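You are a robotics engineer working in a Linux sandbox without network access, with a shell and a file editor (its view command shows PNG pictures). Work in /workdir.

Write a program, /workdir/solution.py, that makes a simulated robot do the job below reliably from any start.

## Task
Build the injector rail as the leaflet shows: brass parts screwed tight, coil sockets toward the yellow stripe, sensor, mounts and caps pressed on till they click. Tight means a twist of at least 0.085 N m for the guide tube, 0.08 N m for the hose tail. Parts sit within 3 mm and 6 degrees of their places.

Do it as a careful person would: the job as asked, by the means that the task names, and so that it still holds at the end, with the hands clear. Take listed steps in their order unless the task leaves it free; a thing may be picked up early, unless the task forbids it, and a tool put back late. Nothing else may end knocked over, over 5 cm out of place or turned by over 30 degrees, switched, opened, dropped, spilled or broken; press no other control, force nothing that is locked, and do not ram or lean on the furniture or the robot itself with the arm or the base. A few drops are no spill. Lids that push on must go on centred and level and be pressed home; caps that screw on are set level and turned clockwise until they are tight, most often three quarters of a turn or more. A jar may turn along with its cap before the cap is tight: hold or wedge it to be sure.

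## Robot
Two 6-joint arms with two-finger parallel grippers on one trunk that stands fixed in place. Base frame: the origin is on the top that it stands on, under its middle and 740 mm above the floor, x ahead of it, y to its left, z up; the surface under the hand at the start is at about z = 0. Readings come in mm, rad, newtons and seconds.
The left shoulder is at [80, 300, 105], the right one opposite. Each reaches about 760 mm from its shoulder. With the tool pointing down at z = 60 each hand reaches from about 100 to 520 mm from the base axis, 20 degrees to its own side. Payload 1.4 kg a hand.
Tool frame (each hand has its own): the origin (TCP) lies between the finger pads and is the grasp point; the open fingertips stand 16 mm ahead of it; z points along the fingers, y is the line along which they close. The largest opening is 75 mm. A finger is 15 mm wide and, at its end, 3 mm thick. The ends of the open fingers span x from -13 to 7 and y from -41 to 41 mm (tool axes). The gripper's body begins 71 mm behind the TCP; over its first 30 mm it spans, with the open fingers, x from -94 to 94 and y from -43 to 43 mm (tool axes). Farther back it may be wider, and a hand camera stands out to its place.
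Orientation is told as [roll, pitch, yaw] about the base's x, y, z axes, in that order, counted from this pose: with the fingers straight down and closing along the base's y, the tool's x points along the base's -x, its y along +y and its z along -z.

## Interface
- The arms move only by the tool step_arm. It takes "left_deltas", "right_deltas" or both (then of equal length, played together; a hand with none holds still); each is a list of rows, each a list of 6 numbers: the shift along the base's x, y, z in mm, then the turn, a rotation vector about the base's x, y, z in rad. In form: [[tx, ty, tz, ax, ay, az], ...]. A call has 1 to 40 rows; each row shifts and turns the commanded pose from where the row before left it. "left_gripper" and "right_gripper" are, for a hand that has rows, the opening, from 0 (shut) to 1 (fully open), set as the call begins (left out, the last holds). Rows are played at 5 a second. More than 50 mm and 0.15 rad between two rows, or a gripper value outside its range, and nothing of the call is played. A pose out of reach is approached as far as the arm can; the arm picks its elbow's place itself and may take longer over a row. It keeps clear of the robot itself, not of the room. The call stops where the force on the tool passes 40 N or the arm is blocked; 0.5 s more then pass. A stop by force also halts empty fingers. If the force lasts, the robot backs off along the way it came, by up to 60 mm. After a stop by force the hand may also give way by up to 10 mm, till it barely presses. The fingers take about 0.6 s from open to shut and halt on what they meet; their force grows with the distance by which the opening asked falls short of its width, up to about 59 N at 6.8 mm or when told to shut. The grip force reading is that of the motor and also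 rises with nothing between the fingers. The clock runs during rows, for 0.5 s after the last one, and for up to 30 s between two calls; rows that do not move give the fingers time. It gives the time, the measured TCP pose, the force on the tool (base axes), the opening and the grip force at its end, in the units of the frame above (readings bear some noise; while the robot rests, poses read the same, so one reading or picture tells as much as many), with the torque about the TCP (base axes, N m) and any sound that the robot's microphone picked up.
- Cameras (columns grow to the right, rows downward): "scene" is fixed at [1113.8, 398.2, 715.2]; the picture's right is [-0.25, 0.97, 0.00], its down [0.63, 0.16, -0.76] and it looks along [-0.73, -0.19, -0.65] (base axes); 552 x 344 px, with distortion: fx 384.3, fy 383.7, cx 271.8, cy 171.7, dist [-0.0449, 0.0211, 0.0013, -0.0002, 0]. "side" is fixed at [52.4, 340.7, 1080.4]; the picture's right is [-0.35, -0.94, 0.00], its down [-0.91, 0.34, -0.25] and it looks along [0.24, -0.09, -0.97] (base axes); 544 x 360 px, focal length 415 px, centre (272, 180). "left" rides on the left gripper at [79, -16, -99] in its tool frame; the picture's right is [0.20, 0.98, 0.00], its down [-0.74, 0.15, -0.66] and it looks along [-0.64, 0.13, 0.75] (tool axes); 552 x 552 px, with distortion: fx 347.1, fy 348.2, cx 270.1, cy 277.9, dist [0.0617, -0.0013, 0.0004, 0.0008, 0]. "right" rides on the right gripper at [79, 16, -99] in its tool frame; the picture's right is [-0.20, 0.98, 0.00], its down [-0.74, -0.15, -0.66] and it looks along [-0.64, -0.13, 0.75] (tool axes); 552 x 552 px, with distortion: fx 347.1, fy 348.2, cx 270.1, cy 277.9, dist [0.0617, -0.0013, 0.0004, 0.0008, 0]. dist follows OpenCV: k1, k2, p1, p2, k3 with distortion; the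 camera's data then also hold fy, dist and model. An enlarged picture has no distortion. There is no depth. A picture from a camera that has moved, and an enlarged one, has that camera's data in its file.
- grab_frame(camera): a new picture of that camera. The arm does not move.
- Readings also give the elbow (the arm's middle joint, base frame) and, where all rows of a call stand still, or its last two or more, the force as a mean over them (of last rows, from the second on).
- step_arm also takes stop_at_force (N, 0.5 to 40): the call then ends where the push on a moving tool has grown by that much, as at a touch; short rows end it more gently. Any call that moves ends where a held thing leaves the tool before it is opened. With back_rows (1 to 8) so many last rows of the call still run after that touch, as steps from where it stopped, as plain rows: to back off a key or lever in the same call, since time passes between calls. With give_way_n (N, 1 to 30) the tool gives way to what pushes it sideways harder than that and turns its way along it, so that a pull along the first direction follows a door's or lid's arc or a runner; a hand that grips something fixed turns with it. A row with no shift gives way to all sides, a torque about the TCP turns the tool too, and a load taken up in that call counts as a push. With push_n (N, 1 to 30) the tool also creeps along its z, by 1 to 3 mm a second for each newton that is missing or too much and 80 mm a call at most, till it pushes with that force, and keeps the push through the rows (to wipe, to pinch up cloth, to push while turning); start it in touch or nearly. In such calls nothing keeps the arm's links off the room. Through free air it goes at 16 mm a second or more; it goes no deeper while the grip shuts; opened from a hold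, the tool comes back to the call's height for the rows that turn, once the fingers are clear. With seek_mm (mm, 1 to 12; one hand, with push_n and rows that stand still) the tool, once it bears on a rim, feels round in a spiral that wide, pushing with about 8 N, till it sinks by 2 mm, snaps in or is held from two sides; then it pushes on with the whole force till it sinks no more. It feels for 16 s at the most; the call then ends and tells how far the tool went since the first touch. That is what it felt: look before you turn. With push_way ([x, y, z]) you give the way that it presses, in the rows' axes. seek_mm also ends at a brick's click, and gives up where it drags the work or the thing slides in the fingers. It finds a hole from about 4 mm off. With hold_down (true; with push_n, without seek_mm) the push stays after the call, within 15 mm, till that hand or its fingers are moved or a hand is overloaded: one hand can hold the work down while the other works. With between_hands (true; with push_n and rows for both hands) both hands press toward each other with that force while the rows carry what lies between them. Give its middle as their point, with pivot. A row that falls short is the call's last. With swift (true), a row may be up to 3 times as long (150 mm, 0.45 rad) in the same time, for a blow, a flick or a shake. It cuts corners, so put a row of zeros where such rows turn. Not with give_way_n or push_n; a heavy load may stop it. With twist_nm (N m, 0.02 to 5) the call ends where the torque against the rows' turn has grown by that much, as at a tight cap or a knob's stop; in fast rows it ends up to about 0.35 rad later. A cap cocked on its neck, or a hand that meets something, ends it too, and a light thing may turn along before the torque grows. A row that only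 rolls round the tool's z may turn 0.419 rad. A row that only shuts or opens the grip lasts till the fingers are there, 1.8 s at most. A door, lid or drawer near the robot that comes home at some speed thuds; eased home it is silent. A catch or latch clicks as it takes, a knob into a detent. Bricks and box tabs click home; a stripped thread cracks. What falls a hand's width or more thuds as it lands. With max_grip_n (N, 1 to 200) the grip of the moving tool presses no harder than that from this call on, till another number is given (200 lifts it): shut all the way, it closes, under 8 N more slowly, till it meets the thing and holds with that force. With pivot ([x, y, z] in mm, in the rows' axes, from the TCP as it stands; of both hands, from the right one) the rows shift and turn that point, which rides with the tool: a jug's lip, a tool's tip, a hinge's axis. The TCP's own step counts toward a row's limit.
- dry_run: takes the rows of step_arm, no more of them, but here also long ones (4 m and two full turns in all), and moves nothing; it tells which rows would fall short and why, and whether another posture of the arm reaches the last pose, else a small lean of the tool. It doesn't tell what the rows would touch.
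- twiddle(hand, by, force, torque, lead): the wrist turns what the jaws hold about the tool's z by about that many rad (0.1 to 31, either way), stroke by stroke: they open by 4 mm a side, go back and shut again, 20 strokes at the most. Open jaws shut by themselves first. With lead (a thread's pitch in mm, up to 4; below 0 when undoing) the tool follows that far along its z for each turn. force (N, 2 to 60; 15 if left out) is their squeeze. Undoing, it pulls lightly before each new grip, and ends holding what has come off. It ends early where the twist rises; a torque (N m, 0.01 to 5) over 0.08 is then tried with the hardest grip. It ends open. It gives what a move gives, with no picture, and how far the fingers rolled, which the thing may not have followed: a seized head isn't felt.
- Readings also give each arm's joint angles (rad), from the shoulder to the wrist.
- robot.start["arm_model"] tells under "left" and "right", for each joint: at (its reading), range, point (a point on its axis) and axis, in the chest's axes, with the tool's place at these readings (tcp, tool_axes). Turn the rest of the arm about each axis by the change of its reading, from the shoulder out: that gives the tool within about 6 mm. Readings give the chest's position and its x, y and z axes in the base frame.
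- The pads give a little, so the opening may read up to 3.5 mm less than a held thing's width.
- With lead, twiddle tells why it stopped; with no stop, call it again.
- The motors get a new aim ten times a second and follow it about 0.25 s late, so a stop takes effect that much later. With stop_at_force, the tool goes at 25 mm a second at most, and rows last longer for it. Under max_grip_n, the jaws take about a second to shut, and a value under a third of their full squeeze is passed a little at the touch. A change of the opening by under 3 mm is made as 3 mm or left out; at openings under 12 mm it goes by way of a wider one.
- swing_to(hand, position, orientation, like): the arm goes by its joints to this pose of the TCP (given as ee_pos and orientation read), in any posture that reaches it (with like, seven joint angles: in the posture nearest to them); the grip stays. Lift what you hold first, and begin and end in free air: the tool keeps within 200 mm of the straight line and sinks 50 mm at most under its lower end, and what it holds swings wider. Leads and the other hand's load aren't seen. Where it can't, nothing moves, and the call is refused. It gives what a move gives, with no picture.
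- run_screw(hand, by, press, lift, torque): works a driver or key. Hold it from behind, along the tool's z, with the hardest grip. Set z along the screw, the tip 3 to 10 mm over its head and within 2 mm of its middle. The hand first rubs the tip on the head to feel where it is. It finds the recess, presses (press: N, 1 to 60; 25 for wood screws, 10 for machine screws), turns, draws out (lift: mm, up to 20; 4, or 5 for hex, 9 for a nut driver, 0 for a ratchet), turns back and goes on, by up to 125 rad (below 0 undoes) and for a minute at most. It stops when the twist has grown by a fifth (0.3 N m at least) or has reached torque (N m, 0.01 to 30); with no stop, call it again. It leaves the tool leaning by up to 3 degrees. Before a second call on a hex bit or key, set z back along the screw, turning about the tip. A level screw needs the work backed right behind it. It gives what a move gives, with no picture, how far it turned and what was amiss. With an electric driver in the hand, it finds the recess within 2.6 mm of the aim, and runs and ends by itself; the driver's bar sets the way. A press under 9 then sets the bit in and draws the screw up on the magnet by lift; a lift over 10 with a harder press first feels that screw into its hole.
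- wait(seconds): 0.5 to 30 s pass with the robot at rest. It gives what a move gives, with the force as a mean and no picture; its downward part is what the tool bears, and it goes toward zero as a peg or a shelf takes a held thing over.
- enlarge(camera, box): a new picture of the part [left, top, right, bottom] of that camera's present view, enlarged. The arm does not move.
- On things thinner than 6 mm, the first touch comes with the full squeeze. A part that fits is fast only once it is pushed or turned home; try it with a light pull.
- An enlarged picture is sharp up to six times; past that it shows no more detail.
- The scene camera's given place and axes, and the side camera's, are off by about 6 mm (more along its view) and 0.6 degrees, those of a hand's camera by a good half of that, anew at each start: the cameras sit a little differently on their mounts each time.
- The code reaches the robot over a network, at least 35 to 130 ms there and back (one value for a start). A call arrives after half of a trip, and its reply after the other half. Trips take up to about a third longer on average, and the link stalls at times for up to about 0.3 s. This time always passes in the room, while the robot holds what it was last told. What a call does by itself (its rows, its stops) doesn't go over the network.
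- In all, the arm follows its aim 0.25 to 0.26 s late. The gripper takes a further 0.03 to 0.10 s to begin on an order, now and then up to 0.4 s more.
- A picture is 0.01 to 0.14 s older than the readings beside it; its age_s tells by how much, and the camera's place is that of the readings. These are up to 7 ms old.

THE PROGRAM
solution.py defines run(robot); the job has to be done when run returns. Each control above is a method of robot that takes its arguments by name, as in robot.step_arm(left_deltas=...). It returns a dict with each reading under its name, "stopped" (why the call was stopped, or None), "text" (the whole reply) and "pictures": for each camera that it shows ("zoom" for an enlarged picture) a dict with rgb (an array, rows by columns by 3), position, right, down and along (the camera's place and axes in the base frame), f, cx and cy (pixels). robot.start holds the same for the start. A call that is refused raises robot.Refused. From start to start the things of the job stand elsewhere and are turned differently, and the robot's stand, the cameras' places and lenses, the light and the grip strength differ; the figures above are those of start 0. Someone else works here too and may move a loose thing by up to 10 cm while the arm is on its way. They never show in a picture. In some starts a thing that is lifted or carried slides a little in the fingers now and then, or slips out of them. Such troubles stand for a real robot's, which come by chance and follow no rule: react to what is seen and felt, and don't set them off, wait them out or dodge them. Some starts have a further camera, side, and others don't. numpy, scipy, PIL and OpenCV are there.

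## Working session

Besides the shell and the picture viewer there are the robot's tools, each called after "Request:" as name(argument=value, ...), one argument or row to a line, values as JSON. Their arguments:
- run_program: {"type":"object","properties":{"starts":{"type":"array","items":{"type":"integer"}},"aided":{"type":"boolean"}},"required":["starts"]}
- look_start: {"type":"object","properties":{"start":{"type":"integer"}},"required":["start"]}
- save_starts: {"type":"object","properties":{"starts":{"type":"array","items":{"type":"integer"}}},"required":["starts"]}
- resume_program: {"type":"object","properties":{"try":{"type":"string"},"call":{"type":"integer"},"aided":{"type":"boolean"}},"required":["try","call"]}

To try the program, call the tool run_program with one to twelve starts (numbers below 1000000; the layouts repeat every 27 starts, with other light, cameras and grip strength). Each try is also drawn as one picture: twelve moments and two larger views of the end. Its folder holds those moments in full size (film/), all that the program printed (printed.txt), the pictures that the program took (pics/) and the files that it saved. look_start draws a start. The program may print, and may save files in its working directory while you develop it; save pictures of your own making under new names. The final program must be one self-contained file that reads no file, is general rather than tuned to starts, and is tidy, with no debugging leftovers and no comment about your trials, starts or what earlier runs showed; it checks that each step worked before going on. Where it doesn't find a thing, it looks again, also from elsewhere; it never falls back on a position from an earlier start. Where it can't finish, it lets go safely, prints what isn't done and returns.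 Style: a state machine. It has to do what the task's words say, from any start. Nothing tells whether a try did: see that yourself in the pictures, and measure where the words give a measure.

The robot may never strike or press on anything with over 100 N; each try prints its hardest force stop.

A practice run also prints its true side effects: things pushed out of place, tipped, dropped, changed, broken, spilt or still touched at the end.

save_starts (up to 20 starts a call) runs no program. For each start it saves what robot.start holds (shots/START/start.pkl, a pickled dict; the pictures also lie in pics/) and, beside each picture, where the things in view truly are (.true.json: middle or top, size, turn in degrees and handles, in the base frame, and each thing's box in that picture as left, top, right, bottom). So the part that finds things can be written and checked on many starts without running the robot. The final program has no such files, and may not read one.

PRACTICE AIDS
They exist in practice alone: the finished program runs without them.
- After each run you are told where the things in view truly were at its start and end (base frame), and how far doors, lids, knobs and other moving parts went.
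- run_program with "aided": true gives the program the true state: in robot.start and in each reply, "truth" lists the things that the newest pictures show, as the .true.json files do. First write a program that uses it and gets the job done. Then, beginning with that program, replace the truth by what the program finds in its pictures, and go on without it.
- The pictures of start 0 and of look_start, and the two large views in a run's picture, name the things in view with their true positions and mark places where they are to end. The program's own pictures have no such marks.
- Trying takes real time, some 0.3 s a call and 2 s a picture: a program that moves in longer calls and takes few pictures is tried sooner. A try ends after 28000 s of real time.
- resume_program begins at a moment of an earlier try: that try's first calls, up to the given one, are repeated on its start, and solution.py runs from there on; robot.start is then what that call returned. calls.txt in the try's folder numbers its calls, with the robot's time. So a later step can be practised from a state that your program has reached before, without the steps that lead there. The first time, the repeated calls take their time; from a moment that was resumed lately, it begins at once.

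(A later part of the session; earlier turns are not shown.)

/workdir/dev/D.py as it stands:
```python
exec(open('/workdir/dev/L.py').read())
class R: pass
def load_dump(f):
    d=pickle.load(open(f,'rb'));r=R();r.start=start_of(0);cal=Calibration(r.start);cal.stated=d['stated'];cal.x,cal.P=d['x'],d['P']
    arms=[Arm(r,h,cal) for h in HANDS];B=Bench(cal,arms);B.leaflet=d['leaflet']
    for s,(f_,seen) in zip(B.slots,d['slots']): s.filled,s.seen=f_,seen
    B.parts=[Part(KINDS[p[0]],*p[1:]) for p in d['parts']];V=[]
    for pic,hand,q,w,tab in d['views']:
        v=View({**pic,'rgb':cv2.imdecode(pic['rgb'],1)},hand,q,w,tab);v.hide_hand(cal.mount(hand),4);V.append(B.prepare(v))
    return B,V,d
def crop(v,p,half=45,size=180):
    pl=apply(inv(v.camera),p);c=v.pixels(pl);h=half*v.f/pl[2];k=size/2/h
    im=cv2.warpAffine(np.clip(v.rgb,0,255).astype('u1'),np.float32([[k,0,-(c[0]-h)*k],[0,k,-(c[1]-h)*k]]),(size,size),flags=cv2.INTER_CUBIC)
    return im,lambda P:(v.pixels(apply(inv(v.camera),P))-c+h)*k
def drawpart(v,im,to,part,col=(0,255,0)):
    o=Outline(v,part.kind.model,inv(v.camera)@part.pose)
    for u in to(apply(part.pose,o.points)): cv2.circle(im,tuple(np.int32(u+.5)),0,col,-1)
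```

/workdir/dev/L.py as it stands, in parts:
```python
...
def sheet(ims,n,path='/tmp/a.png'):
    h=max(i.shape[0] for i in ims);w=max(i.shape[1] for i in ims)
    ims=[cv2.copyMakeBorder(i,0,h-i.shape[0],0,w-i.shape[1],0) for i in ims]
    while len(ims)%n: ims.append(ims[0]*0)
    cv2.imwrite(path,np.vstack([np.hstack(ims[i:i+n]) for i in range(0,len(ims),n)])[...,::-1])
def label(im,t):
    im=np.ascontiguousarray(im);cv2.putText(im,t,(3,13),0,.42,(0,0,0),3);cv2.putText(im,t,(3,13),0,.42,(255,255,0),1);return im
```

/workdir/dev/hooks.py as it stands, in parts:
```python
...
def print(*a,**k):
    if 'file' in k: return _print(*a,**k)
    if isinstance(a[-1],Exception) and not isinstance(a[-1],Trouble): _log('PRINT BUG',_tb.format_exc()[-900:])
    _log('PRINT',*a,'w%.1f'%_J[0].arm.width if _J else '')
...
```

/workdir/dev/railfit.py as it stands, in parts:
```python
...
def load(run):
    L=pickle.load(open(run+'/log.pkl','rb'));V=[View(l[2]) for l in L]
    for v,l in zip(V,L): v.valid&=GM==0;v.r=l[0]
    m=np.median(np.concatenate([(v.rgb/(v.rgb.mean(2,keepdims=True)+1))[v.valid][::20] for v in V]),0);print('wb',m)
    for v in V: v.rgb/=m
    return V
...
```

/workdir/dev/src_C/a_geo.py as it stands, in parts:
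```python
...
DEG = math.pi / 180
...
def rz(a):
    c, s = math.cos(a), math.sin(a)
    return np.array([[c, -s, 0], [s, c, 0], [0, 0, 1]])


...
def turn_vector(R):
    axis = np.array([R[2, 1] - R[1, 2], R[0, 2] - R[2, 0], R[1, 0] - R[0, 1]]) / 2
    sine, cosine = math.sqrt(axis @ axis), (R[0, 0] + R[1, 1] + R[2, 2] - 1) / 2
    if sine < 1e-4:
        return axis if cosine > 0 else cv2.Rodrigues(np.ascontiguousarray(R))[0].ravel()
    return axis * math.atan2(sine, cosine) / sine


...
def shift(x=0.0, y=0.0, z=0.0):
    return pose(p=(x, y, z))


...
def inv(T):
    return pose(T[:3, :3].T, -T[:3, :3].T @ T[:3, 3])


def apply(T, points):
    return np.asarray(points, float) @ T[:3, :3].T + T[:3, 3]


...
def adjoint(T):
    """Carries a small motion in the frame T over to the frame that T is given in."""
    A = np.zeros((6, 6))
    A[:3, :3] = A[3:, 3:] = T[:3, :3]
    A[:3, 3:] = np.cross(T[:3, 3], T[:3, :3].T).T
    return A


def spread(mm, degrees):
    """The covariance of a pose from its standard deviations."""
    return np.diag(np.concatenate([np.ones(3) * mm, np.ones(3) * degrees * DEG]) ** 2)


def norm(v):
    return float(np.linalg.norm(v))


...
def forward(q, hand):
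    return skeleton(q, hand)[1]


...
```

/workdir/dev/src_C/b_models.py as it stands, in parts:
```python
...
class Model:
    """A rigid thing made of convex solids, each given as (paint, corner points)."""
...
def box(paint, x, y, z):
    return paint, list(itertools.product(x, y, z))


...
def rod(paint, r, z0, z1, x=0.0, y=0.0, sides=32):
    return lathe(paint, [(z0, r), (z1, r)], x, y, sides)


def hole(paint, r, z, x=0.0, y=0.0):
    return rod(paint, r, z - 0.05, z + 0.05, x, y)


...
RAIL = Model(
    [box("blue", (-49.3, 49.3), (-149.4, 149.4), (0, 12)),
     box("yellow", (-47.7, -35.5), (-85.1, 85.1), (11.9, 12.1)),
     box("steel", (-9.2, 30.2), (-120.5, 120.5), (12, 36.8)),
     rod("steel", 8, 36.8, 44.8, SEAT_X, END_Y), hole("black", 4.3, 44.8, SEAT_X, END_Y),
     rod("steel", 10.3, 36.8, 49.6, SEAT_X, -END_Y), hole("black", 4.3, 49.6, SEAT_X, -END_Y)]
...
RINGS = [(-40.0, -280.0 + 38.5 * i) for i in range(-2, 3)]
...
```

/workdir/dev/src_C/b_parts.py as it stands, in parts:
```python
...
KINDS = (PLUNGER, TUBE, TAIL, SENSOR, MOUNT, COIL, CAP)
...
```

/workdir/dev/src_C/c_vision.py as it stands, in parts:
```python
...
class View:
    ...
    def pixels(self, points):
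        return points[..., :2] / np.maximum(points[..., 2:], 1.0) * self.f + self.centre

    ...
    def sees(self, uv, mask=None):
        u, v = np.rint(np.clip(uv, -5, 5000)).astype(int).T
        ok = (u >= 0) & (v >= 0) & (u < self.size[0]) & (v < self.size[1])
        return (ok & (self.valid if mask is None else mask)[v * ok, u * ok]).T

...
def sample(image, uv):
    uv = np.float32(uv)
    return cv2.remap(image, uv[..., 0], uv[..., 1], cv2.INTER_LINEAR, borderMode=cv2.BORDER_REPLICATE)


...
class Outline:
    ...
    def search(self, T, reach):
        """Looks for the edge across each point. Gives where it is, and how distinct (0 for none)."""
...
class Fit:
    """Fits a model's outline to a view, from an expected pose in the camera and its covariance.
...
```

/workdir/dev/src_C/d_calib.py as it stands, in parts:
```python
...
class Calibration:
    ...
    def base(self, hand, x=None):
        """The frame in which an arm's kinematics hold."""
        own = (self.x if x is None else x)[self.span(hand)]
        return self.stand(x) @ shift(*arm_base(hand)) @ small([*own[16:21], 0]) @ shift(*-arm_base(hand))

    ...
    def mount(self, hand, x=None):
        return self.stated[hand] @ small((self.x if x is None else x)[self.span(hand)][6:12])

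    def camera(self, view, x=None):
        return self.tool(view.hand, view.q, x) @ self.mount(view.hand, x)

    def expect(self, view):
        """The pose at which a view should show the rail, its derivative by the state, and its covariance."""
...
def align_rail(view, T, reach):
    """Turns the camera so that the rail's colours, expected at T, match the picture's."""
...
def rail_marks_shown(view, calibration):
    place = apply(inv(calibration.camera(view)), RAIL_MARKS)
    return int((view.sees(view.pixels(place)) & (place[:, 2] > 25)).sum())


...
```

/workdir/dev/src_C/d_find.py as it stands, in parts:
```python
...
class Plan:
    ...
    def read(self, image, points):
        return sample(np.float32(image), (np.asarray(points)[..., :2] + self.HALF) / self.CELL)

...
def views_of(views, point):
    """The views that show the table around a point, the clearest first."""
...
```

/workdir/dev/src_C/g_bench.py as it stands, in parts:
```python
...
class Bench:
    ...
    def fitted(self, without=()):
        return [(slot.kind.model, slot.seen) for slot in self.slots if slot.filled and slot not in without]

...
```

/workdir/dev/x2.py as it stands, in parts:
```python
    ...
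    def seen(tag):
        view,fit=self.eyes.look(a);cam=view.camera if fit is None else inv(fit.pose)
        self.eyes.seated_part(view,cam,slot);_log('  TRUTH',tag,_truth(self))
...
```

View /tmp/a.png

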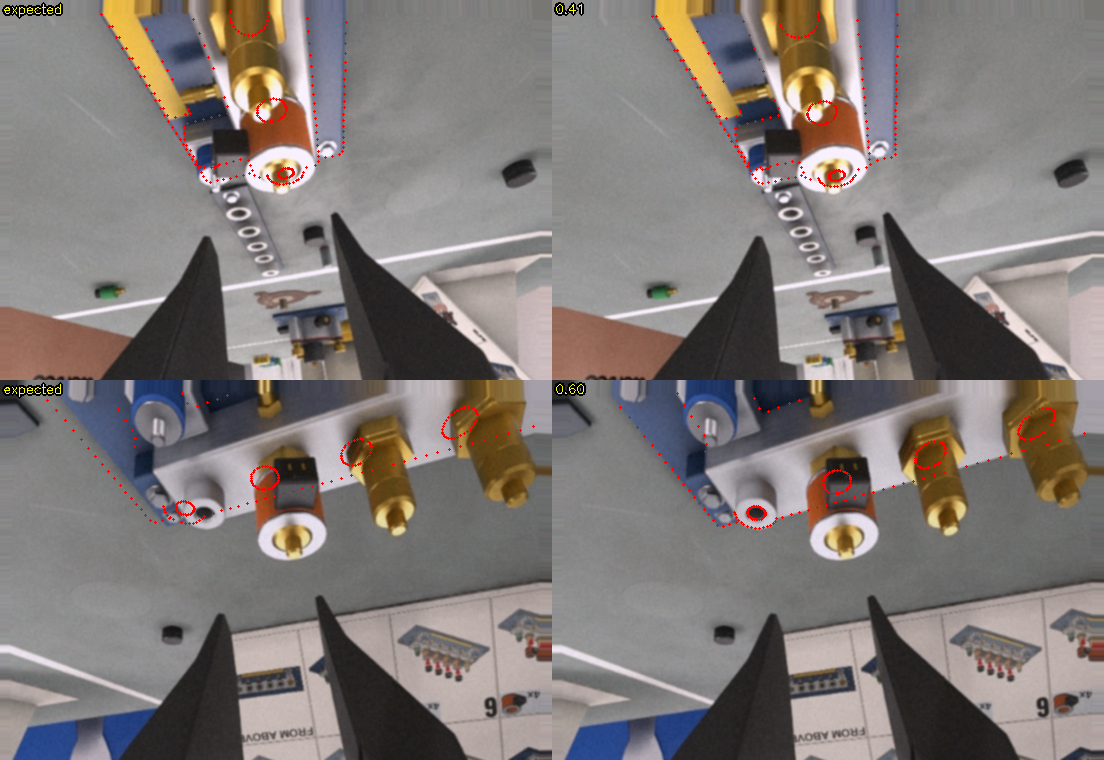

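```bash
cd /workdir && grep -c REJ runs/029_*/log.txt runs/022_*/log.txt | tr '\n' ' '; echo; grep -h "look" runs/029_*/log.txt runs/022_*/log.txt runs/021_*/log.txt| awk '$3=="ok"{s=$NF; n++; if(s>3)a++; if(s>4)b++; if(s>5)c++} $3=="REJ"{r++} END{print n,a,b,c,r}'; sed -n 1505,1522p runs/029_start84/calls.txt | cut -c1-220; cat > dev/res1.py <<'E'
exec(open('/workdir/dev/D.py').read())
run,hand=sys.argv[1:3]
fs=sorted(glob.glob(f'runs/{run}/d_*seated.pkl')+glob.glob(f'runs/{run}/d_*update*.pkl'))
x=pickle.load(open(fs[-1],'rb'))
for f in fs:
    d=pickle.load(open(f,'rb'))
    if d['views'][0][1]!=hand: continue
    B,V,d=load_dump(f);cal=B.calibration;cal.x,cal.P=x['x'],x['P']
    for v in V:
        if v.f>400 or rail_marks_shown(v,cal)<4: continue
        v.camera=cal.camera(v)
        T,J,S=cal.expect(v);oth=[(m,inv(v.camera)@P) for m,P in B.fitted()]
        A=adjoint(inv(T));S2=S+A@spread(4,2)@A.T
        fit=Fit(v,RAIL,T,S2,10*v.f/max(norm(T[:3,3]),120),oth,align_rail(v,T,40))
        tool=cal.tool(v.hand,v.q);true=inv(fit.pose)@inv(cal.mount(v.hand))
        print(f.split('/')[-1][2:12],v.q,'sup %.2f len %d'%(fit.support,fit.length),(true-tool)[:3,3].round(1),(turn_vector(true[:3,:3]@tool[:3,:3].T)/DEG).round(1))
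E
python dev/res1.py 029_start84 right
```

```text
runs/029_start81/log.txt:4 runs/029_start82/log.txt:2 runs/029_start83/log.txt:1 runs/029_start84/log.txt:9 runs/029_start85/log.txt:3 runs/029_start86/log.txt:0 runs/029_start87/log.txt:3 runs/029_start88/log.txt:1 runs/029_start89/log.txt:2 runs/029_start90/log.txt:1 runs/029_start91/log.txt:2 runs/029_start92/log.txt:1 runs/022_start0/log.txt:1 runs/022_start1/log.txt:0 runs/022_start15/log.txt:2 runs/022_start16/log.txt:1 runs/022_start18/log.txt:1 runs/022_start19/log.txt:0 runs/022_start22/log.txt:0 runs/022_start23/log.txt:0 runs/022_start24/log.txt:0 runs/022_start26/log.txt:0 runs/022_start6/log.txt:0 runs/022_start8/log.txt:0 
2241 37 6 1 63
1505 2987.5 s step_arm
1506 2988.5 s step_arm
1507 2990.1 s step_arm
1508 2990.3 s grab_frame
1509 2990.5 s enlarge
1510 2994.8 s step_arm
1511 2996.2 s step_arm
1512 2997.6 s step_arm
1513 2998.7 s step_arm
1514 2999.5 s step_arm
1515 2999.6 s grab_frame
1516 2999.8 s enlarge
1517 3003.4 s step_arm
1518 3003.5 s grab_frame
1519 3004.2 s grab_frame
1520 3004.4 s enlarge
1521 3008.4 s step_arm
1522 3009.2 s step_arm
0213_updat [-0.2  -0.1   1.45  1.45  0.45 -1.57] sup 0.91 len 170 [1.2 0.1 1.2] [ 0.1  0.2 -0. ]
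0213_updat [ 0.2  -0.1   1.45  1.45  0.45 -1.57] sup 0.78 len 415 [-0.5  0.5 -0.1] [-0.1  0.1 -0. ]
0213_updat [ 0.6  -0.1   1.45  1.45  0.45 -1.57] sup 0.60 len 271 [ 0.4  0.8 -0.8] [-0.1  0.3 -0.1]
0213_updat [ 1.21 -0.21  2.13  0.81 -0.64 -1.72] sup 0.35 len 291 [-2.  -0.9 -1.5] [ 0.  -0.2  0.1]
0213_updat [ 0.54 -0.2   2.44  0.27  0.12 -1.74] sup 0.61 len 434 [0.8 0.5 0.1] [0.2 0.2 0.2]
0213_updat [ 0.21 -0.13  2.07  0.84  0.67 -0.15] sup 0.82 len 287 [ 0.  -0.1 -0.9] [ 0.  -0.4  0.1]
0213_updat [0.24 0.48 1.15 1.27 0.5  0.86] sup 0.86 len 315 [ 0.2 -0.1  1.1] [-0.1  0.1 -0.1]
0213_updat [ 1.11  0.71  1.25  1.25 -0.97  0.9 ] sup 0.65 len 420 [ 0.6 -0.2 -1.1] [-0.3  0.   0.1]
0213_updat [ 1.22  0.12  2.19  0.44 -0.67  1.32] sup 0.88 len 225 [ 0.1 -0.1 -0.2] [-0.2 -0.  -0. ]
0213_updat [ 0.54 -0.18  2.38  0.38  0.5   1.96] sup 0.81 len 188 [ 0.5 -0.2  0.2] [ 0.5 -0.4  0.5]
0213_updat [ 0.66  0.63  1.13  1.07 -0.43 -0.79] sup 0.13 len 265 [-3.4 10.6 -8.8] [ 5.   0.9 -3.2]
0213_updat [-0.06  0.72  1.21  1.26  0.98 -0.99] sup 0.88 len 316 [0.9 1.7 0.4] [-0.  -0.1  0.3]
0223_updat [-0.08  0.56  1.64  1.42  0.7  -0.42] sup 0.84 len 235 [ 0.8 -1.3  1.5] [0.  0.6 0.4]
0252_seate [ 0.6   0.68  1.    1.14  0.   -0.02] sup 0.38 len 282 [-0.2 15.5  0.4] [ 0.5 -0.3  0.2]
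0283_seate [ 0.66  0.52  1.23  1.07 -0.03 -0.11] sup 0.21 len 375 [ 1.1 24.4 -2. ] [5.3 0.7 0.6]
0287_updat [0.33 0.97 0.42 1.12 0.01 1.79] sup 0.89 len 51 [-2.7 -6.5 -1.7] [-1.4 -0.3 -0.2]
0454_updat [0.2  0.71 0.39 1.41 0.1  1.9 ] sup 0.84 len 203 [-2.8 -9.2 -1.8] [-0.1  0.1 -0.7]
0805_updat [-1.34 -0.5   2.32  1.39  0.42  1.6 ] sup 0.30 len 120 [-7.5 -3.5  1.9] [-1.1  2.  -2.6]
0871_updat [ 0.71  0.64  0.67  1.36 -0.59  0.85] sup 0.90 len 159 [0.5 2.3 1.3] [-0.5 -0.1 -0.2]
1073_updat [ 0.17 -0.11  1.45  1.52  0.46 -1.61] sup 0.78 len 390 [-0.4  0.8  0. ] [-0.1  0.1 -0.1]
1073_updat [ 0.57 -0.1   1.45  1.53  0.45 -1.6 ] sup 0.60 len 344 [ 0.5  1.2 -1.6] [-0.2  0.4 -0.1]
1086_updat [0.24 0.39 1.01 1.12 0.09 1.26] sup 0.93 len 146 [1.2 0.7 0.5] [-0.2 -0.4  0.3]
1579_seate [ 0.6   0.71  0.83  1.27  0.01 -0.02] sup 0.68 len 169 [0.1 2.1 0.6] [-0.3 -0.1  0.1]
1747_seate [0.57 0.81 0.86 1.31 0.27 0.81] sup 0.86 len 186 [ 0.1  0.8 -0.3] [0.1 0.1 0.2]
1753_seate [0.57 0.81 0.86 1.31 0.27 0.8 ] sup 0.44 len 202 [ 0.5  8.7 -0.2] [ 0.2 -0.5  0.4]
1757_seate [0.57 0.81 0.86 1.31 0.27 0.81] sup 0.86 len 176 [-1.1 -0.7  0.5] [ 0.1 -0.1  0.1]
1764_seate [0.57 0.8  0.86 1.31 0.27 0.8 ] sup 0.85 len 181 [ 0.8  1.5 -0.4] [0.1 0.2 0.2]
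1766_seate [0.57 0.82 0.73 1.42 0.27 0.8 ] sup 0.79 len 164 [ 0.8 -1.2 -0.2] [-0.   0.2 -0.1]
1769_updat [0.85 0.29 1.63 1.46 0.36 0.81] sup 0.88 len 78 [ 0.4 -0.2 -1.1] [-0.6 -0.3 -0.6]
2133_seate [0.37 0.82 0.87 1.1  0.39 0.66] sup 0.86 len 102 [-0.1 -0.3 -0.6] [-0.6 -0.3 -0.5]
2136_updat [ 0.31  0.67  1.06  1.32 -0.    0.52] sup 0.87 len 108 [2.5 1.7 2.1] [-0.2  0.7  0.1]
2186_seate [0.81 0.54 1.28 1.4  0.02 0.68] sup 0.91 len 193 [ 0.4 -0.8 -0.6] [-0.4  0.  -0.2]
2199_seate [0.81 0.5  1.31 1.36 0.   0.6 ] sup 0.89 len 214 [ 0.6  0.9 -0.4] [-0.4  0.  -0.1]
2255_updat [ 0.58 -0.09  1.43  1.53  0.45 -1.61] sup 0.62 len 327 [ 1.7  1.6 -1.1] [0.  0.4 0.2]
2255_updat [ 0.17 -0.1   1.45  1.52  0.45 -1.61] sup 0.78 len 371 [ 0.1  1.5 -0.3] [-0.  -0.1  0.1]
2286_updat [-0.14  1.    0.52  1.29  0.43  1.3 ] sup 0.12 len 63 [-2.1 -0.8 -6.6] [-0.9  3.5 -0.1]
2317_updat [-0.23 -0.09  1.43  1.53  0.46 -1.6 ] sup 0.93 len 160 [1.  0.3 1.5] [ 0.   0.3 -0.1]
2317_updat [ 0.17 -0.1   1.45  1.52  0.45 -1.61] sup 0.78 len 375 [-1.1  0.7 -0. ] [-0.1 -0.1 -0.1]
2317_updat [ 0.58 -0.1   1.44  1.53  0.44 -1.61] sup 0.61 len 326 [ 1.1  0.8 -1.1] [-0.1  0.5 -0.1]
2382_updat [ 0.58 -0.1   1.45  1.51  0.45 -1.61] sup 0.62 len 326 [ 1.3  2.  -1.1] [-0.   0.3  0.3]
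2382_updat [ 0.17 -0.1   1.45  1.51  0.45 -1.61] sup 0.78 len 371 [ 0.2  1.7 -0.2] [-0.1 -0.1  0.2]
2990_seate [ 0.6   0.73  0.89  1.15 -0.34 -0.69] sup 0.41 len 102 [ 1.1 -0.6 -1.3] [ 0.3  0.5 -0.2]
2999_seate [0.48 0.91 0.5  1.43 0.37 0.78] sup 0.60 len 103 [-1.9 -9.  -3.3] [ 0.1  0.3 -0.9]
3003_seate [ 0.65  0.4   1.39  0.99 -0.03  1.69] sup 0.85 len 258 [0.9 0.  0.9] [0.1 0.  0.1]
3003_updat [ 0.65  0.4   1.39  0.99 -0.03  1.69] sup 0.84 len 259 [1.  0.2 0.9] [0.1 0.1 0.1]
3018_seate [0.48 0.91 0.58 1.4  0.39 0.81] sup 0.73 len 99 [-0.9 -7.9 -1.9] [-0.   0.5 -0.7]
3022_seate [ 0.84  0.69  0.97  1.22 -0.48  0.87] sup 0.74 len 252 [-0.  -0.1  0.2] [ 0.2 -0.2  0.1]
3022_updat [ 0.84  0.69  0.97  1.22 -0.48  0.87] sup 0.76 len 254 [0.  0.4 0.4] [ 0.1 -0.2  0.1]
3115_seate [0.54 0.57 1.16 1.01 0.31 0.52] sup 0.78 len 94 [-0.4 -0.2  0.7] [0.1 0.1 0. ]
3215_seate [0.63 0.65 0.97 1.33 0.27 0.74] sup 0.88 len 118 [-0.1 -0.8  0.1] [0.1 0.3 0. ]
3218_updat [ 0.51  0.39  1.45  1.2  -0.    0.51] sup 0.85 len 180 [-0.1 -0.3  1. ] [0.1 0.1 0. ]
3307_seate [0.6  0.75 0.73 1.36 0.02 0.01] sup 0.66 len 120 [-0.3 -1.2 -0.3] [ 0.3 -0.4  0.2]
3322_seate [0.59 0.67 0.88 1.24 0.04 0.03] sup 0.29 len 170 [ 1.2 14.7 -3.5] [4.5 0.5 0.4]
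3325_updat [ 1.11  0.29  1.57  1.17  0.02 -0.03] sup 0.59 len 114 [-1.6 -0.2 -1.6] [-0.7 -0.4 -0.1]
3426_seate [ 0.67  0.55  1.07  1.21 -0.04 -0.12] sup 0.61 len 174 [-0.6 -0.9  0.2] [ 0.1 -0.2 -0.2]
3438_seate [ 0.66  0.56  1.07  1.21 -0.02 -0.12] sup 0.61 len 194 [ 0.6  1.2 -0.2] [ 0.1 -0.2  0.1]
3442_seate [ 0.44  0.51  1.19  1.08  0.05 -1.17] sup 0.58 len 174 [ 2.6 -0.1 -1. ] [0.3 0.9 0.1]
3442_updat [ 0.44  0.51  1.19  1.08  0.05 -1.17] sup 0.59 len 167 [ 2.5 -0.2 -1. ] [0.4 0.9 0.1]
```

```bash
cd /workdir && cat > dev/res2.py <<'E'
exec(open('/workdir/dev/D.py').read())
rows=[]
for run in sys.argv[1:]:
  for f in sorted(glob.glob(f'runs/{run}/d_*.pkl')):
    d=pickle.load(open(f,'rb'))
    for pic,hand,q,w,tab in d['views']:
        if pic['f']>400 or 'dist' not in pic: continue
        T=forward(q,hand)@d['stated'][hand];e=np.array(pic['position'])-T[:3,3]
        rows.append(norm(e))
        if norm(e)>2: print(f[5:],hand,q,e,pic.get('age_s'))
print(len(rows),np.percentile(rows,[50,75,90,95,99]))
E
python dev/res2.py 029_start84 | tail -40; python dev/res2.py 029_start8[1-3] 029_start8[5-9] | tail -1
```

```text
029_start84/d_2569_seated.pkl left [-0.96  0.45  1.27  1.39 -0.02 -1.83] [-1.01 -1.71 -0.43] 0.031
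238 [0.36 0.51 0.7  0.82 1.22]
931 [0.4  0.56 0.7  0.82 1.15]
```

```bash
cd /workdir && cat > dev/res1.py <<'E'
exec(open('/workdir/dev/D.py').read())
out=[]
for run in sys.argv[2:]:
  fs=sorted(glob.glob(f'runs/{run}/d_*seated.pkl')+glob.glob(f'runs/{run}/d_*update*.pkl'))
  x=pickle.load(open(fs[-1],'rb'))
  for f in fs:
    B,V,d=load_dump(f);cal=B.calibration;cal.x,cal.P=x['x'],x['P']
    for v in V:
        if v.f>400 or rail_marks_shown(v,cal)<4: continue
        v.camera=cal.camera(v)
        T,J,S=cal.expect(v);oth=[(m,inv(v.camera)@P) for m,P in B.fitted()]
        A=adjoint(inv(T));S2=S+A@spread(4,2)@A.T;k=v.f/max(norm(T[:3,3]),120)
        fit=Fit(v,RAIL,T,S2,4*k,oth)
        if fit.support<0.7: fit=max(fit,Fit(v,RAIL,T,S2,12*k,oth),Fit(v,RAIL,T,S2,10*k,oth,align_rail(v,T,40)),key=lambda f:f.support)
        tool=cal.tool(v.hand,v.q);true=inv(fit.pose)@inv(cal.mount(v.hand));Rr=(cal.base(v.hand)[:3,:3]@rz(v.q[0])).T
        out.append((run,f.split('/')[-1][2:12],v.hand,v.q,fit.support,fit.length,Rr@(true-tool)[:3,3],Rr@turn_vector(true[:3,:3]@tool[:3,:3].T)/DEG))
pickle.dump(out,open(sys.argv[1],'wb'))
E
(OMP_NUM_THREADS=1 python dev/res1.py /tmp/r1.pkl 029_start8{1,2,3,4,5,6} &  OMP_NUM_THREADS=1 python dev/res1.py /tmp/r2.pkl 029_start{87,88,89,90,91,92}; wait)
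python - <<'E'
import pickle,numpy as np
np.set_printoptions(precision=2,suppress=True,linewidth=170)
L=pickle.load(open('/tmp/r1.pkl','rb'))+pickle.load(open('/tmp/r2.pkl','rb'))
G=[l for l in L if l[4]>.58 and l[5]>70]
print(len(L),len(G))
for l in G:
    if np.linalg.norm(l[6])>4.5: print(l[0][-2:],l[1],l[2][0],l[3],'%.2f %d'%l[4:6],l[6].round(1),l[7].round(1))
for a,b in ((0,.55),(.55,.7),(.7,.9),(.9,1.2),(1.2,1.6),(1.6,3)):
    X=np.array([np.r_[l[6],l[7]] for l in G if a<l[3][2]<=b]);print(a,b,len(X),X.mean(0),X.std(0))
E
```

```text
904 864
84 0454_updat r [0.2  0.71 0.39 1.41 0.1  1.9 ] 0.84 203 [ 8.  -5.4 -1.9] [-0.1 -0.1 -0.7]
84 2999_seate r [0.48 0.91 0.5  1.43 0.37 0.78] 0.60 102 [ 6.3 -6.6 -3.4] [-0.1  0.2 -0.8]
84 3018_seate r [0.48 0.91 0.58 1.4  0.39 0.81] 0.74 96 [ 5.7 -5.5 -1.7] [-0.2  0.1 -0.6]
85 0189_updat l [ 0.25  0.05  1.98  0.72  0.02 -1.76] 0.74 105 [-2.9 -4.5 -6.2] [-2.4 -1.3 -0.2]
89 0593_updat l [-0.04  0.08  1.91  0.74 -0.06  1.09] 0.81 83 [-3.5  6.9 -7.1] [ 0.5 -1.6 -0.1]
0 0.55 3 [ 4.44 -3.7  -1.47 -0.07  0.05 -0.48] [3.87 3.29 1.74 0.03 0.09 0.41]
0.55 0.7 5 [ 0.86 -0.92 -0.64 -0.05 -0.17 -0.17] [2.48 2.52 1.07 0.3  0.23 0.22]
0.7 0.9 12 [-0.32  0.25 -0.13  0.04 -0.02  0.08] [0.84 0.93 0.47 0.21 0.23 0.2 ]
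0.9 1.2 25 [ 0.12  0.17  0.21  0.03  0.11 -0.04] [0.56 1.05 0.69 0.32 0.27 0.23]
1.2 1.6 348 [ 0.18 -0.08 -0.2  -0.05 -0.08 -0.05] [0.96 0.99 0.92 0.26 0.32 0.16]
1.6 3 471 [ 0.17 -0.06 -0.25  0.02  0.03  0.03] [0.77 0.93 1.05 0.33 0.4  0.19]
```

```bash
cd /workdir && grep -h -o "| .*" runs/02[1-9]_*/log.txt | sed -E 's/-?[0-9]+(\.[0-9]+)?/N/g' | sort | uniq -c | sort -rn | cut -c1-260 | head -30; cat dev/audit.py | head -40
```

```text
   2165 | 
    165 | heard: snap
    126 | stopped in row N (left hand): the torque grew by the amount asked; the commanded pose is now the measured one
     73 | stops so far: N, the hardest at N N
     16 | left hand out of reach, approached as far as the arm can: row N (row N: the arm would meet the robot's body; short by N mm and N rad)
     13 | the left tool went since the first touch: [N, N, N] stopped in row N (left hand): it sank and bears again, or is held from two sides; the commanded pose is now the measured one
     13 | the left tool went since the first touch: [N, N, N]
     10 | heard: snap stops so far: N, the hardest at N N
      7 | stopped in row N (left hand): the held thing left the tool; the commanded pose is now the measured one
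      5 | stops so far: N, the hardest at N N stopped in row N (left hand): the force on the tool passed its limit at N N (the readings are from after the stop); the commanded pose is now the measured one
      3 | the left tool went since the first touch: [N, N, N] heard: snap stopped in row N (left hand): it sank and bears again, or is held from two sides; the commanded pose is now the measured one
      3 | right hand out of reach, approached as far as the arm can: row N (row N: the arm would meet the robot's body; short by N mm and N rad)
      2 | the right tool went since the first touch: [N, N, N] stopped in row N (right hand): it sank and bears again, or is held from two sides; the commanded pose is now the measured one
      1 | the right tool went since the first touch: [N, N, N] heard: snap stopped in row N (right hand): it sank and bears again, or is held from two sides; the commanded pose is now the measured one
      1 | stops so far: N, the hardest at N N stopped in row N (left hand): the torque grew by the amount asked; the commanded pose is now the measured one
      1 | stopped in row N (right hand): the torque grew by the amount asked; the commanded pose is now the measured one
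      1 | left hand out of reach, approached as far as the arm can: row N (row N: the arm can't take that pose from this posture; short by N mm and N rad)
import glob,re,collections,sys,numpy as np
C=collections.Counter();S=collections.defaultdict(list)
for f in sorted(sum([glob.glob('runs/%s_*/log.txt'%r) for r in sys.argv[1:]],[])):
    st=kind=None;out=[];s=f.split('/')[1]
    for l in open(f):
        m=re.match(r'\s*([\d.]+) ([A-Z_]+) #\d+ ?(.*)',l)
        if m:
            st=m[2]
            if m[3].strip(): kind=m[3].rsplit(' ',1)[0].split()[-1]
            continue
        t=l.split()[0] if l.split() else ''
        if '|' in l:
            x=l.split('|',1)[1].strip()
            if 'out of reach' in x: out.append('%s:%s/%s %s'%(t,st,kind,'MEET' if 'would meet' in x else 'reach'))
            if 'seek_mm' in l: out.append('%s:seek/%s'%(t,kind))
            for h in re.findall(r'heard:? ([^|]{0,60})',x): C[re.sub(r'[\d.]+','#',h)[:50]]+=1
        m=re.search(r'settle ([\d.]+)',l)
        if m: S['settle '+st].append(float(m[1]))
        if m and float(m[1])>5.5: out.append('%s:%s/%s settle %s'%(t,st,kind,m[1]))
        m=re.search(r'seated (.*?) (p\[.*?\]|NONE).*sup ([\d.]+)',l)
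        if m:
            S['seated '+m[1]].append(float(m[3]))
            if m[2]=='NONE': out.append('%s:%s/%s NONE'%(t,st,kind))
        m=re.search(r"held \['([\d.]+)', '([\d.]+)'.*now (\w)",l)
        if m:
            S['held '+kind].append(max(float(m[1]),float(m[2])))
            if m[3]=='N': out.append('%s:%s/%s heldNone'%(t,st,kind))
        m=re.search(r"loose .* sup ([\d.]+) [uli]",l)
        if m: S['loose '+kind].append(float(m[1]))
        if 'look REJ' in l: C['rail REJ '+str(st)]+=1
        if 'look no rail' in l and st in('ALIGN','CHECK','SCREW'): C['no rail '+st]+=1
    print(s,*out[:14],len(out))
print(C)
for k in sorted(S):
    if not k.startswith('settle'): print(k,len(S[k]),np.percentile(S[k],[0,2,10,50]).round(2),end='; ')
```

```bash
cd /workdir && ls shots/2 shots/2/pics; python -c "
import json
for t in json.load(open('shots/2/pics/000_scene.true.json')): print(t)
" 2>&1 | cut -c1-200 | head -12; cat dev/top.py
```

```text
shots/2:
pics
start.pkl

shots/2/pics:
000_left.json
000_left.png
000_left.true.json
000_right.json
000_right.png
000_right.true.json
000_scene.json
000_scene.png
000_scene.true.json
000_side.json
000_side.png
000_side.true.json
time_s
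things
exec(open('/workdir/dev/D.py').read())
def top(B,poses=(),box=(-350,550,-550,550),k=.8,side=None):
    W,H=int((box[3]-box[2])*k),int((box[1]-box[0])*k);im=np.full((H,W,3),245,'u1')
    px=lambda p:np.int32(np.stack([(box[3]-np.asarray(p)[...,1])*k,(box[1]-np.asarray(p)[...,0])*k],-1))
    for T,half,r in B.blocks(poses[0][0] if poses else B.arms[0]):
        c=apply(inv(T),list(itertools.product(*[(-h,h) for h in half])));P=cv2.convexHull(px(c))
        if r: cv2.circle(im,tuple(px(c.mean(0))),int(r*k),(120,120,120),1)
        cv2.polylines(im,[P],True,(90,90,90),1)
    for a in B.arms: cv2.circle(im,tuple(px(a.shoulder)),4,(255,0,0),-1)
    for arm,q,w in poses:
        L=link_balls(q,arm.hand);L[:,:3]=apply(arm.base,L[:,:3]);t=tool_balls(arm.hand,w).copy();t[:,:3]=apply(arm.base@forward(q,arm.hand),t[:,:3])
        for b in [*L,*t]: cv2.circle(im,tuple(px(b)),max(1,int(b[3]*k)),(0,0,255),1)
    return im
if __name__=='__main__':
    ims=[]
    for f in sys.argv[1:]:
        B,V,d=load_dump(f);v=V[0];arm=B.arms[HANDS.index(v.hand)]
        print(B.leaflet[:3,3],heading(B.leaflet)/DEG,[a.shoulder for a in B.arms]);ims.append(top(B,[(arm,v.q,v.width)]))
    sheet(ims,2)
```

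```bash
cd /workdir && python -c "
import json
for t in json.load(open('shots/2/pics/000_scene.true.json'))['things']: print(t)
" 2>&1 | cut -c1-170 | head -40
```

```text
{'name': 'plunger', 'centre': [441.0, 335.0, 13.0], 'size': [12.0, 12.0, 26.0], 'yaw': 180.0, 'tilt': 0, 'foot_top_z': [0.0, 26.0], 'box': [308, 168, 312, 178]}
{'name': 'injector coil', 'centre': [273.0, 614.0, 14.0], 'size': [30.0, 42.0, 27.0], 'yaw': 104.0, 'tilt': 0, 'foot_top_z': [0.0, 27.0], 'box': [212, 126, 225, 139]}
{'name': 'plunger', 'centre': [231.0, 255.0, 13.0], 'size': [12.0, 12.0, 26.0], 'yaw': 21.0, 'tilt': 0, 'foot_top_z': [0.0, 26.0], 'box': [254, 217, 259, 226]}
{'name': 'injector coil', 'centre': [577.0, 670.0, 14.0], 'size': [30.0, 42.0, 27.0], 'yaw': 111.0, 'tilt': 0, 'foot_top_z': [0.0, 27.0], 'box': [288, 88, 300, 100]}
{'name': 'plunger', 'centre': [508.0, 223.0, 13.0], 'size': [12.0, 12.0, 26.0], 'yaw': 58.0, 'tilt': 0, 'foot_top_z': [0.0, 26.0], 'box': [349, 187, 354, 196]}
{'name': 'injector coil', 'centre': [491.0, 707.0, 14.0], 'size': [30.0, 42.0, 27.0], 'yaw': 95.0, 'tilt': 0, 'foot_top_z': [0.0, 27.0], 'box': [261, 89, 273, 101]}
{'name': 'plunger', 'centre': [285.0, 164.0, 17.0], 'size': [12.0, 12.0, 26.0], 'yaw': -103.0, 'tilt': 0, 'foot_top_z': [4.0, 30.0], 'box': [289, 233, 294, 242]}
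{'name': 'injector coil', 'centre': [143.0, 613.0, 14.0], 'size': [30.0, 42.0, 27.0], 'yaw': -35.0, 'tilt': 0, 'foot_top_z': [0.0, 27.0]}
{'name': 'guide tube', 'centre': [392.0, 606.0, 10.0], 'size': [23.0, 27.0, 48.0], 'yaw': -24.0, 'tilt': 97, 'foot_top_z': [-4.0, 25.0], 'box': [246, 117, 261, 127]}
{'name': 'coil cap', 'centre': [442.0, 147.0, 8.0], 'size': [23.0, 23.0, 15.0], 'yaw': -143.0, 'tilt': 0, 'foot_top_z': [0.0, 15.0], 'box': [341, 217, 351, 227]}
{'name': 'guide tube', 'centre': [472.0, 381.0, 10.0], 'size': [23.0, 27.0, 48.0], 'yaw': -158.0, 'tilt': 97, 'foot_top_z': [-4.0, 25.0], 'box': [305, 151, 319, 166]}
{'name': 'coil cap', 'centre': [189.0, 262.0, 8.0], 'size': [23.0, 23.0, 15.0], 'yaw': 7.0, 'tilt': 0, 'foot_top_z': [0.0, 15.0], 'box': [237, 222, 246, 232]}
{'name': 'guide tube', 'centre': [218.0, 330.0, 10.0], 'size': [23.0, 27.0, 48.0], 'yaw': 74.0, 'tilt': 97, 'foot_top_z': [-4.0, 25.0], 'box': [236, 197, 247, 213]}
{'name': 'coil cap', 'centre': [202.0, 426.0, 8.0], 'size': [23.0, 23.0, 15.0], 'yaw': 157.0, 'tilt': 0, 'foot_top_z': [0.0, 15.0], 'box': [217, 178, 225, 187]}
{'name': 'guide tube', 'centre': [456.0, 527.0, 10.0], 'size': [23.0, 27.0, 48.0], 'yaw': -175.0, 'tilt': 97, 'foot_top_z': [-4.0, 25.0], 'box': [276, 124, 292, 136]}
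{'name': 'coil cap', 'centre': [497.0, 53.0, 8.0], 'size': [23.0, 23.0, 15.0], 'yaw': 49.0, 'tilt': 0, 'foot_top_z': [0.0, 15.0], 'box': [379, 235, 389, 246]}
```

```bash
cd /workdir && python - <<'E'
import json,glob,collections
C=collections.Counter()
for s in range(27):
    T={}
    for f in glob.glob(f'shots/{s}/pics/*.true.json'):
        for t in json.load(open(f))['things']: T[(t['name'],tuple(t['centre']))]=t
    for t in T.values():
        C[(t['name'],t.get('tilt'),tuple(t.get('foot_top_z',())))]+=1
        if t.get('foot_top_z',[0])[0]>1: print(s,t)
for k in sorted(C,key=str): print(k,C[k])
E
cat > dev/hold1.py <<'E'
exec(open('/workdir/dev/D.py').read())
# rectified view of holder area from the best survey views, all layouts
def ortho(v,z,x0,x1,y0,y1,k):
    X,Y=np.meshgrid(np.arange(x0,x1,1/k),np.arange(y1,y0,-1/k));P=np.stack([X,Y,X*0+z],-1)
    uv=v.pixels(apply(inv(v.camera),P));return (np.clip(sample(v.rgb,uv),0,255)*(.3+.7*v.sees(uv,v.open)[...,None])).astype('u1')
if __name__=='__main__':
  ims=[];seen=set()
  for f in sorted(glob.glob('runs/02[1289]_start*/d_00*_update1[0-9].pkl')+glob.glob('runs/019_start*/d_00*_update1[0-9].pkl'),reverse=True):
    s=int(f.split('/')[1][9:])%27
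    if s in seen: continue
    seen.add(s);B,V,d=load_dump(f);vs=views_of(V,np.array([-40,-280,0.]))
    im=ortho(vs[0],4,-90,10,-420,-140,1.15) if vs else np.zeros((322,115,3),'u1')
    ims.append((s,label(im,str(s))))
  sheet([i for _,i in sorted(ims,key=lambda p:p[0])],9)
E
python dev/hold1.py
```

```text
2 {'name': 'plunger', 'centre': [285.0, 164.0, 17.0], 'size': [12.0, 12.0, 26.0], 'yaw': -103.0, 'tilt': 0, 'foot_top_z': [4.0, 30.0]}
('coil cap', 0, (0.0, 15.0)) 108
('guide tube', 97, (-4.0, 25.0)) 107
('guide tube', 97, (-5.0, 25.0)) 1
('hose tail', 102, (-5.0, 26.0)) 1
('injector coil', 0, (0.0, 27.0)) 107
('injector coil', 2, (0.0, 28.0)) 1
('plunger', 0, (0.0, 26.0)) 105
('plunger', 0, (4.0, 30.0)) 1
('plunger', 90, (-1.0, 13.0)) 1
```

View /tmp/a.png

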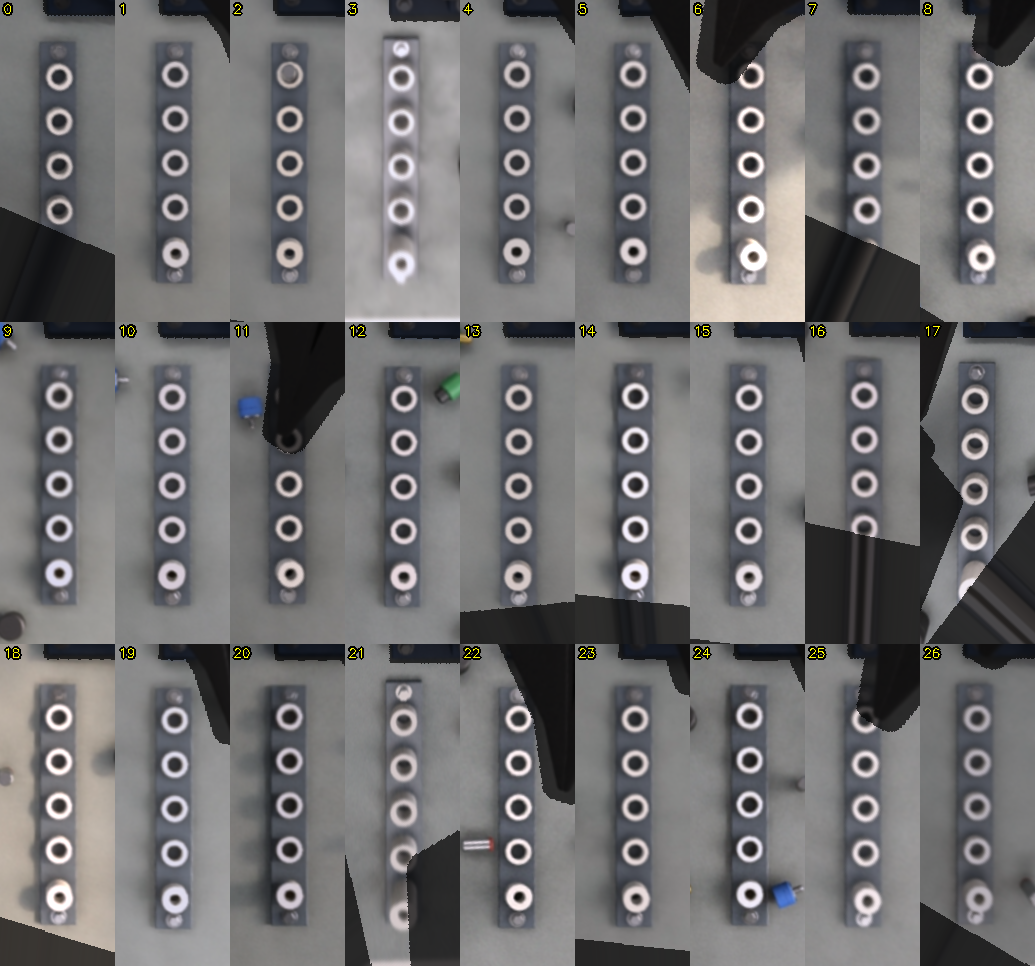

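```bash
cd /workdir && cat > dev/hold2.py <<'E'
exec(open('/workdir/dev/D.py').read())
ims=[];F=[]
for f in sorted(glob.glob('runs/0[12]*/d_*_loose.pkl')):
    d=pickle.load(open(f,'rb'))
    if d['extra'] is None: continue
    p=d['extra'][2][:3,3]
    if abs(p[0]+40)<14 and -370<p[1]<-190: F.append(f)
print(len(F),F)
for f in F[-15:]:
    B,V,d=load_dump(f);v=V[0];p=d['extra'][2][:3,3]
    im,to=crop(v,p+[0,0,10],45,216)
    for x,y in RINGS:
        for u in to(np.array([(x+11*math.cos(a),y+11*math.sin(a),12) for a in np.arange(0,6.28,.3)])): cv2.circle(im,tuple(np.int32(u+.5)),1,(255,0,0),-1)
    ims.append(label(im,f[13:22]+KINDS[d['extra'][0]].name))
sheet(ims,5)
E
python dev/hold2.py
```

```text
58 ['runs/021_start19/d_1642_loose.pkl', 'runs/021_start22/d_0196_loose.pkl', 'runs/021_start24/d_1662_loose.pkl', 'runs/021_start24/d_1705_loose.pkl', 'runs/021_start24/d_1709_loose.pkl', 'runs/022_start15/d_0250_loose.pkl', 'runs/022_start15/d_0265_loose.pkl', 'runs/022_start15/d_0289_loose.pkl', 'runs/022_start15/d_0299_loose.pkl', 'runs/022_start15/d_0311_loose.pkl', 'runs/022_start15/d_0319_loose.pkl', 'runs/022_start15/d_0327_loose.pkl', 'runs/022_start15/d_0350_loose.pkl', 'runs/022_start15/d_0360_loose.pkl', 'runs/022_start15/d_0365_loose.pkl', 'runs/022_start15/d_0373_loose.pkl', 'runs/022_start15/d_0380_loose.pkl', 'runs/022_start15/d_0399_loose.pkl', 'runs/022_start15/d_0404_loose.pkl', 'runs/026_start49/d_0220_loose.pkl', 'runs/029_start83/d_0251_loose.pkl', 'runs/029_start83/d_0256_loose.pkl', 'runs/029_start83/d_0261_loose.pkl', 'runs/029_start83/d_0267_loose.pkl', 'runs/029_start83/d_0276_loose.pkl', 'runs/029_start83/d_0413_loose.pkl', 'runs/029_start83/d_0419_loose.pkl', 'runs/029_start83/d_0424_loose.pkl', 'runs/029_start83/d_0447_loose.pkl', 'runs/029_start83/d_0465_loose.pkl',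 'runs/029_start83/d_0469_loose.pkl', 'runs/029_start83/d_0595_loose.pkl', 'runs/029_start83/d_0615_loose.pkl', 'runs/029_start83/d_0624_loose.pkl', 'runs/029_start83/d_0639_loose.pkl', 'runs/029_start83/d_0644_loose.pkl', 'runs/029_start83/d_0647_loose.pkl', 'runs/029_start83/d_0773_loose.pkl', 'runs/029_start83/d_0781_loose.pkl', 'runs/029_start83/d_0785_loose.pkl', 'runs/029_start83/d_0796_loose.pkl', 'runs/029_start83/d_0800_loose.pkl', 'runs/029_start83/d_0816_loose.pkl', 'runs/029_start83/d_0821_loose.pkl', 'runs/029_start90/d_0181_loose.pkl', 'runs/029_start90/d_0186_loose.pkl', 'runs/029_start90/d_0196_loose.pkl', 'runs/029_start90/d_0200_loose.pkl', 'runs/029_start90/d_0210_loose.pkl', 'runs/029_start90/d_0213_loose.pkl', 'runs/029_start91/d_1562_loose.pkl', 'runs/029_start91/d_1576_loose.pkl', 'runs/029_start91/d_1600_loose.pkl', 'runs/029_start91/d_1621_loose.pkl', 'runs/029_start91/d_1682_loose.pkl', 'runs/029_start91/d_1700_loose.pkl', 'runs/029_start91/d_1711_loose.pkl', 'runs/029_start91/d_1727_loose.pkl']
```

View /tmp/a.png

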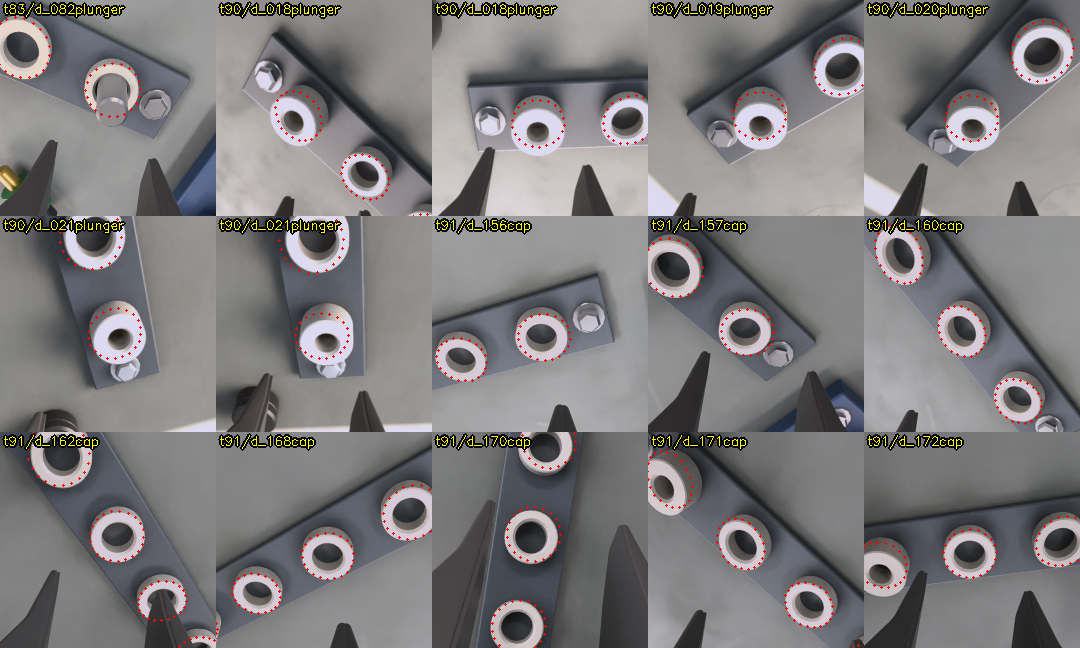

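```bash
cd /workdir && cat > dev/hold3.py <<'E'
exec(open('/workdir/dev/D.py').read())
from scipy.optimize import minimize
F=[]
for f in sorted(glob.glob('runs/02[29]*/d_*_loose.pkl')):
    d=pickle.load(open(f,'rb'));p=d['extra'][2][:3,3]
    if abs(p[0]+40)<14 and -370<p[1]<-190: F.append(f)
pickle.dump(F,open('/tmp/F.pkl','wb'))
VV=[load_dump(f)[1][0] for f in F]
def model(h1=12,h2=18,r=11,ri=6.8,rs=4.6,pitch=38,r2=11):
    S=[box("slate",(-55,-25),(-385,-175),(0,4))]
    for i in range(5):
        y=-280+pitch*(2-i);h=h2 if i==4 else h1
        S+=[rod("white",r2 if i==4 else r,4,h,-40,y),hole("slate",rs if i==4 else ri,h,-40,y)]
    return Model(S)
def ev(**k):
    M=model(**k);out=[]
    for v in VV:
        T=inv(v.camera);A=adjoint(shift(-40,-280,0));fit=Fit(v,M,T,A@spread(3,.7)@A.T,3*v.f/norm(v.camera[:3,3]-[-40,-280,0]));out.append([fit.support,*apply(v.camera@fit.pose,(-40,-280,0))])
    return np.array(out)
o=ev();print(np.median(o,0),o.std(0))
for k,vals in dict(h1=(11,13,14),h2=(15,16,17,19,20),r=(10.5,11.5),ri=(6.4,7.2),rs=(4.2,5),pitch=(37.5,38.5)).items():
    print(k,[(x,round(ev(**{k:x})[:,0].mean()-o[:,0].mean(),3)) for x in vals])
E
python dev/hold3.py; grep -h "slide off" runs/029_*/log.txt runs/022_*/log.txt | python -c "
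import sys,re,numpy as np
X=np.array([[float(x) for x in re.search(r'\[(.*)\]',l)[1].split()] for l in sys.stdin]);n=np.linalg.norm(X,axis=1);print(len(X),np.percentile(n,[50,90,99]));print(X[np.argsort(-n)[:25]].tolist())"
```

```text
[   0.57  -38.59 -280.7    -2.01] [0.08 1.32 1.9  1.41]
h1 [(11, np.float64(0.03)), (13, np.float64(-0.045)), (14, np.float64(-0.068))]
h2 [(15, np.float64(-0.021)), (16, np.float64(-0.01)), (17, np.float64(-0.001)), (19, np.float64(-0.015)), (20, np.float64(-0.033))]
r [(10.5, np.float64(-0.054)), (11.5, np.float64(-0.047))]
ri [(6.4, np.float64(0.008)), (7.2, np.float64(-0.064))]
rs [(4.2, np.float64(-0.014)), (5, np.float64(-0.012))]
pitch [(37.5, np.float64(0.003)), (38.5, np.float64(-0.013))]
770 [ 5.34602656  8.58719978 20.04453355]
[[-0.1, 1.0, -37.4], [-0.3, 0.5, -36.3], [-0.3, 2.3, -36.1], [0.3, 1.9, -35.5], [-0.7, 0.3, -30.9], [0.3, 0.1, 29.0], [3.2, -1.6, -21.6], [1.4, 3.7, -21.3], [0.1, -0.8, -19.3], [-0.4, -0.3, -15.4], [-5.9, -0.5, -13.6], [-3.7, 1.4, -13.7], [-2.5, -1.9, -12.9], [-0.9, -1.9, -12.6], [2.3, 0.6, -12.4], [-1.7, -2.7, -11.9], [0.1, -2.1, -11.9], [0.5, -1.1, -12.0], [3.5, 3.6, -10.4], [-2.4, -1.3, -11.0], [-1.8, -2.2, -10.9], [-2.9, -0.5, -10.8], [0.6, -0.3, -11.1], [-3.9, 3.5, -9.8], [-2.6, -2.4, -10.3]]
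```

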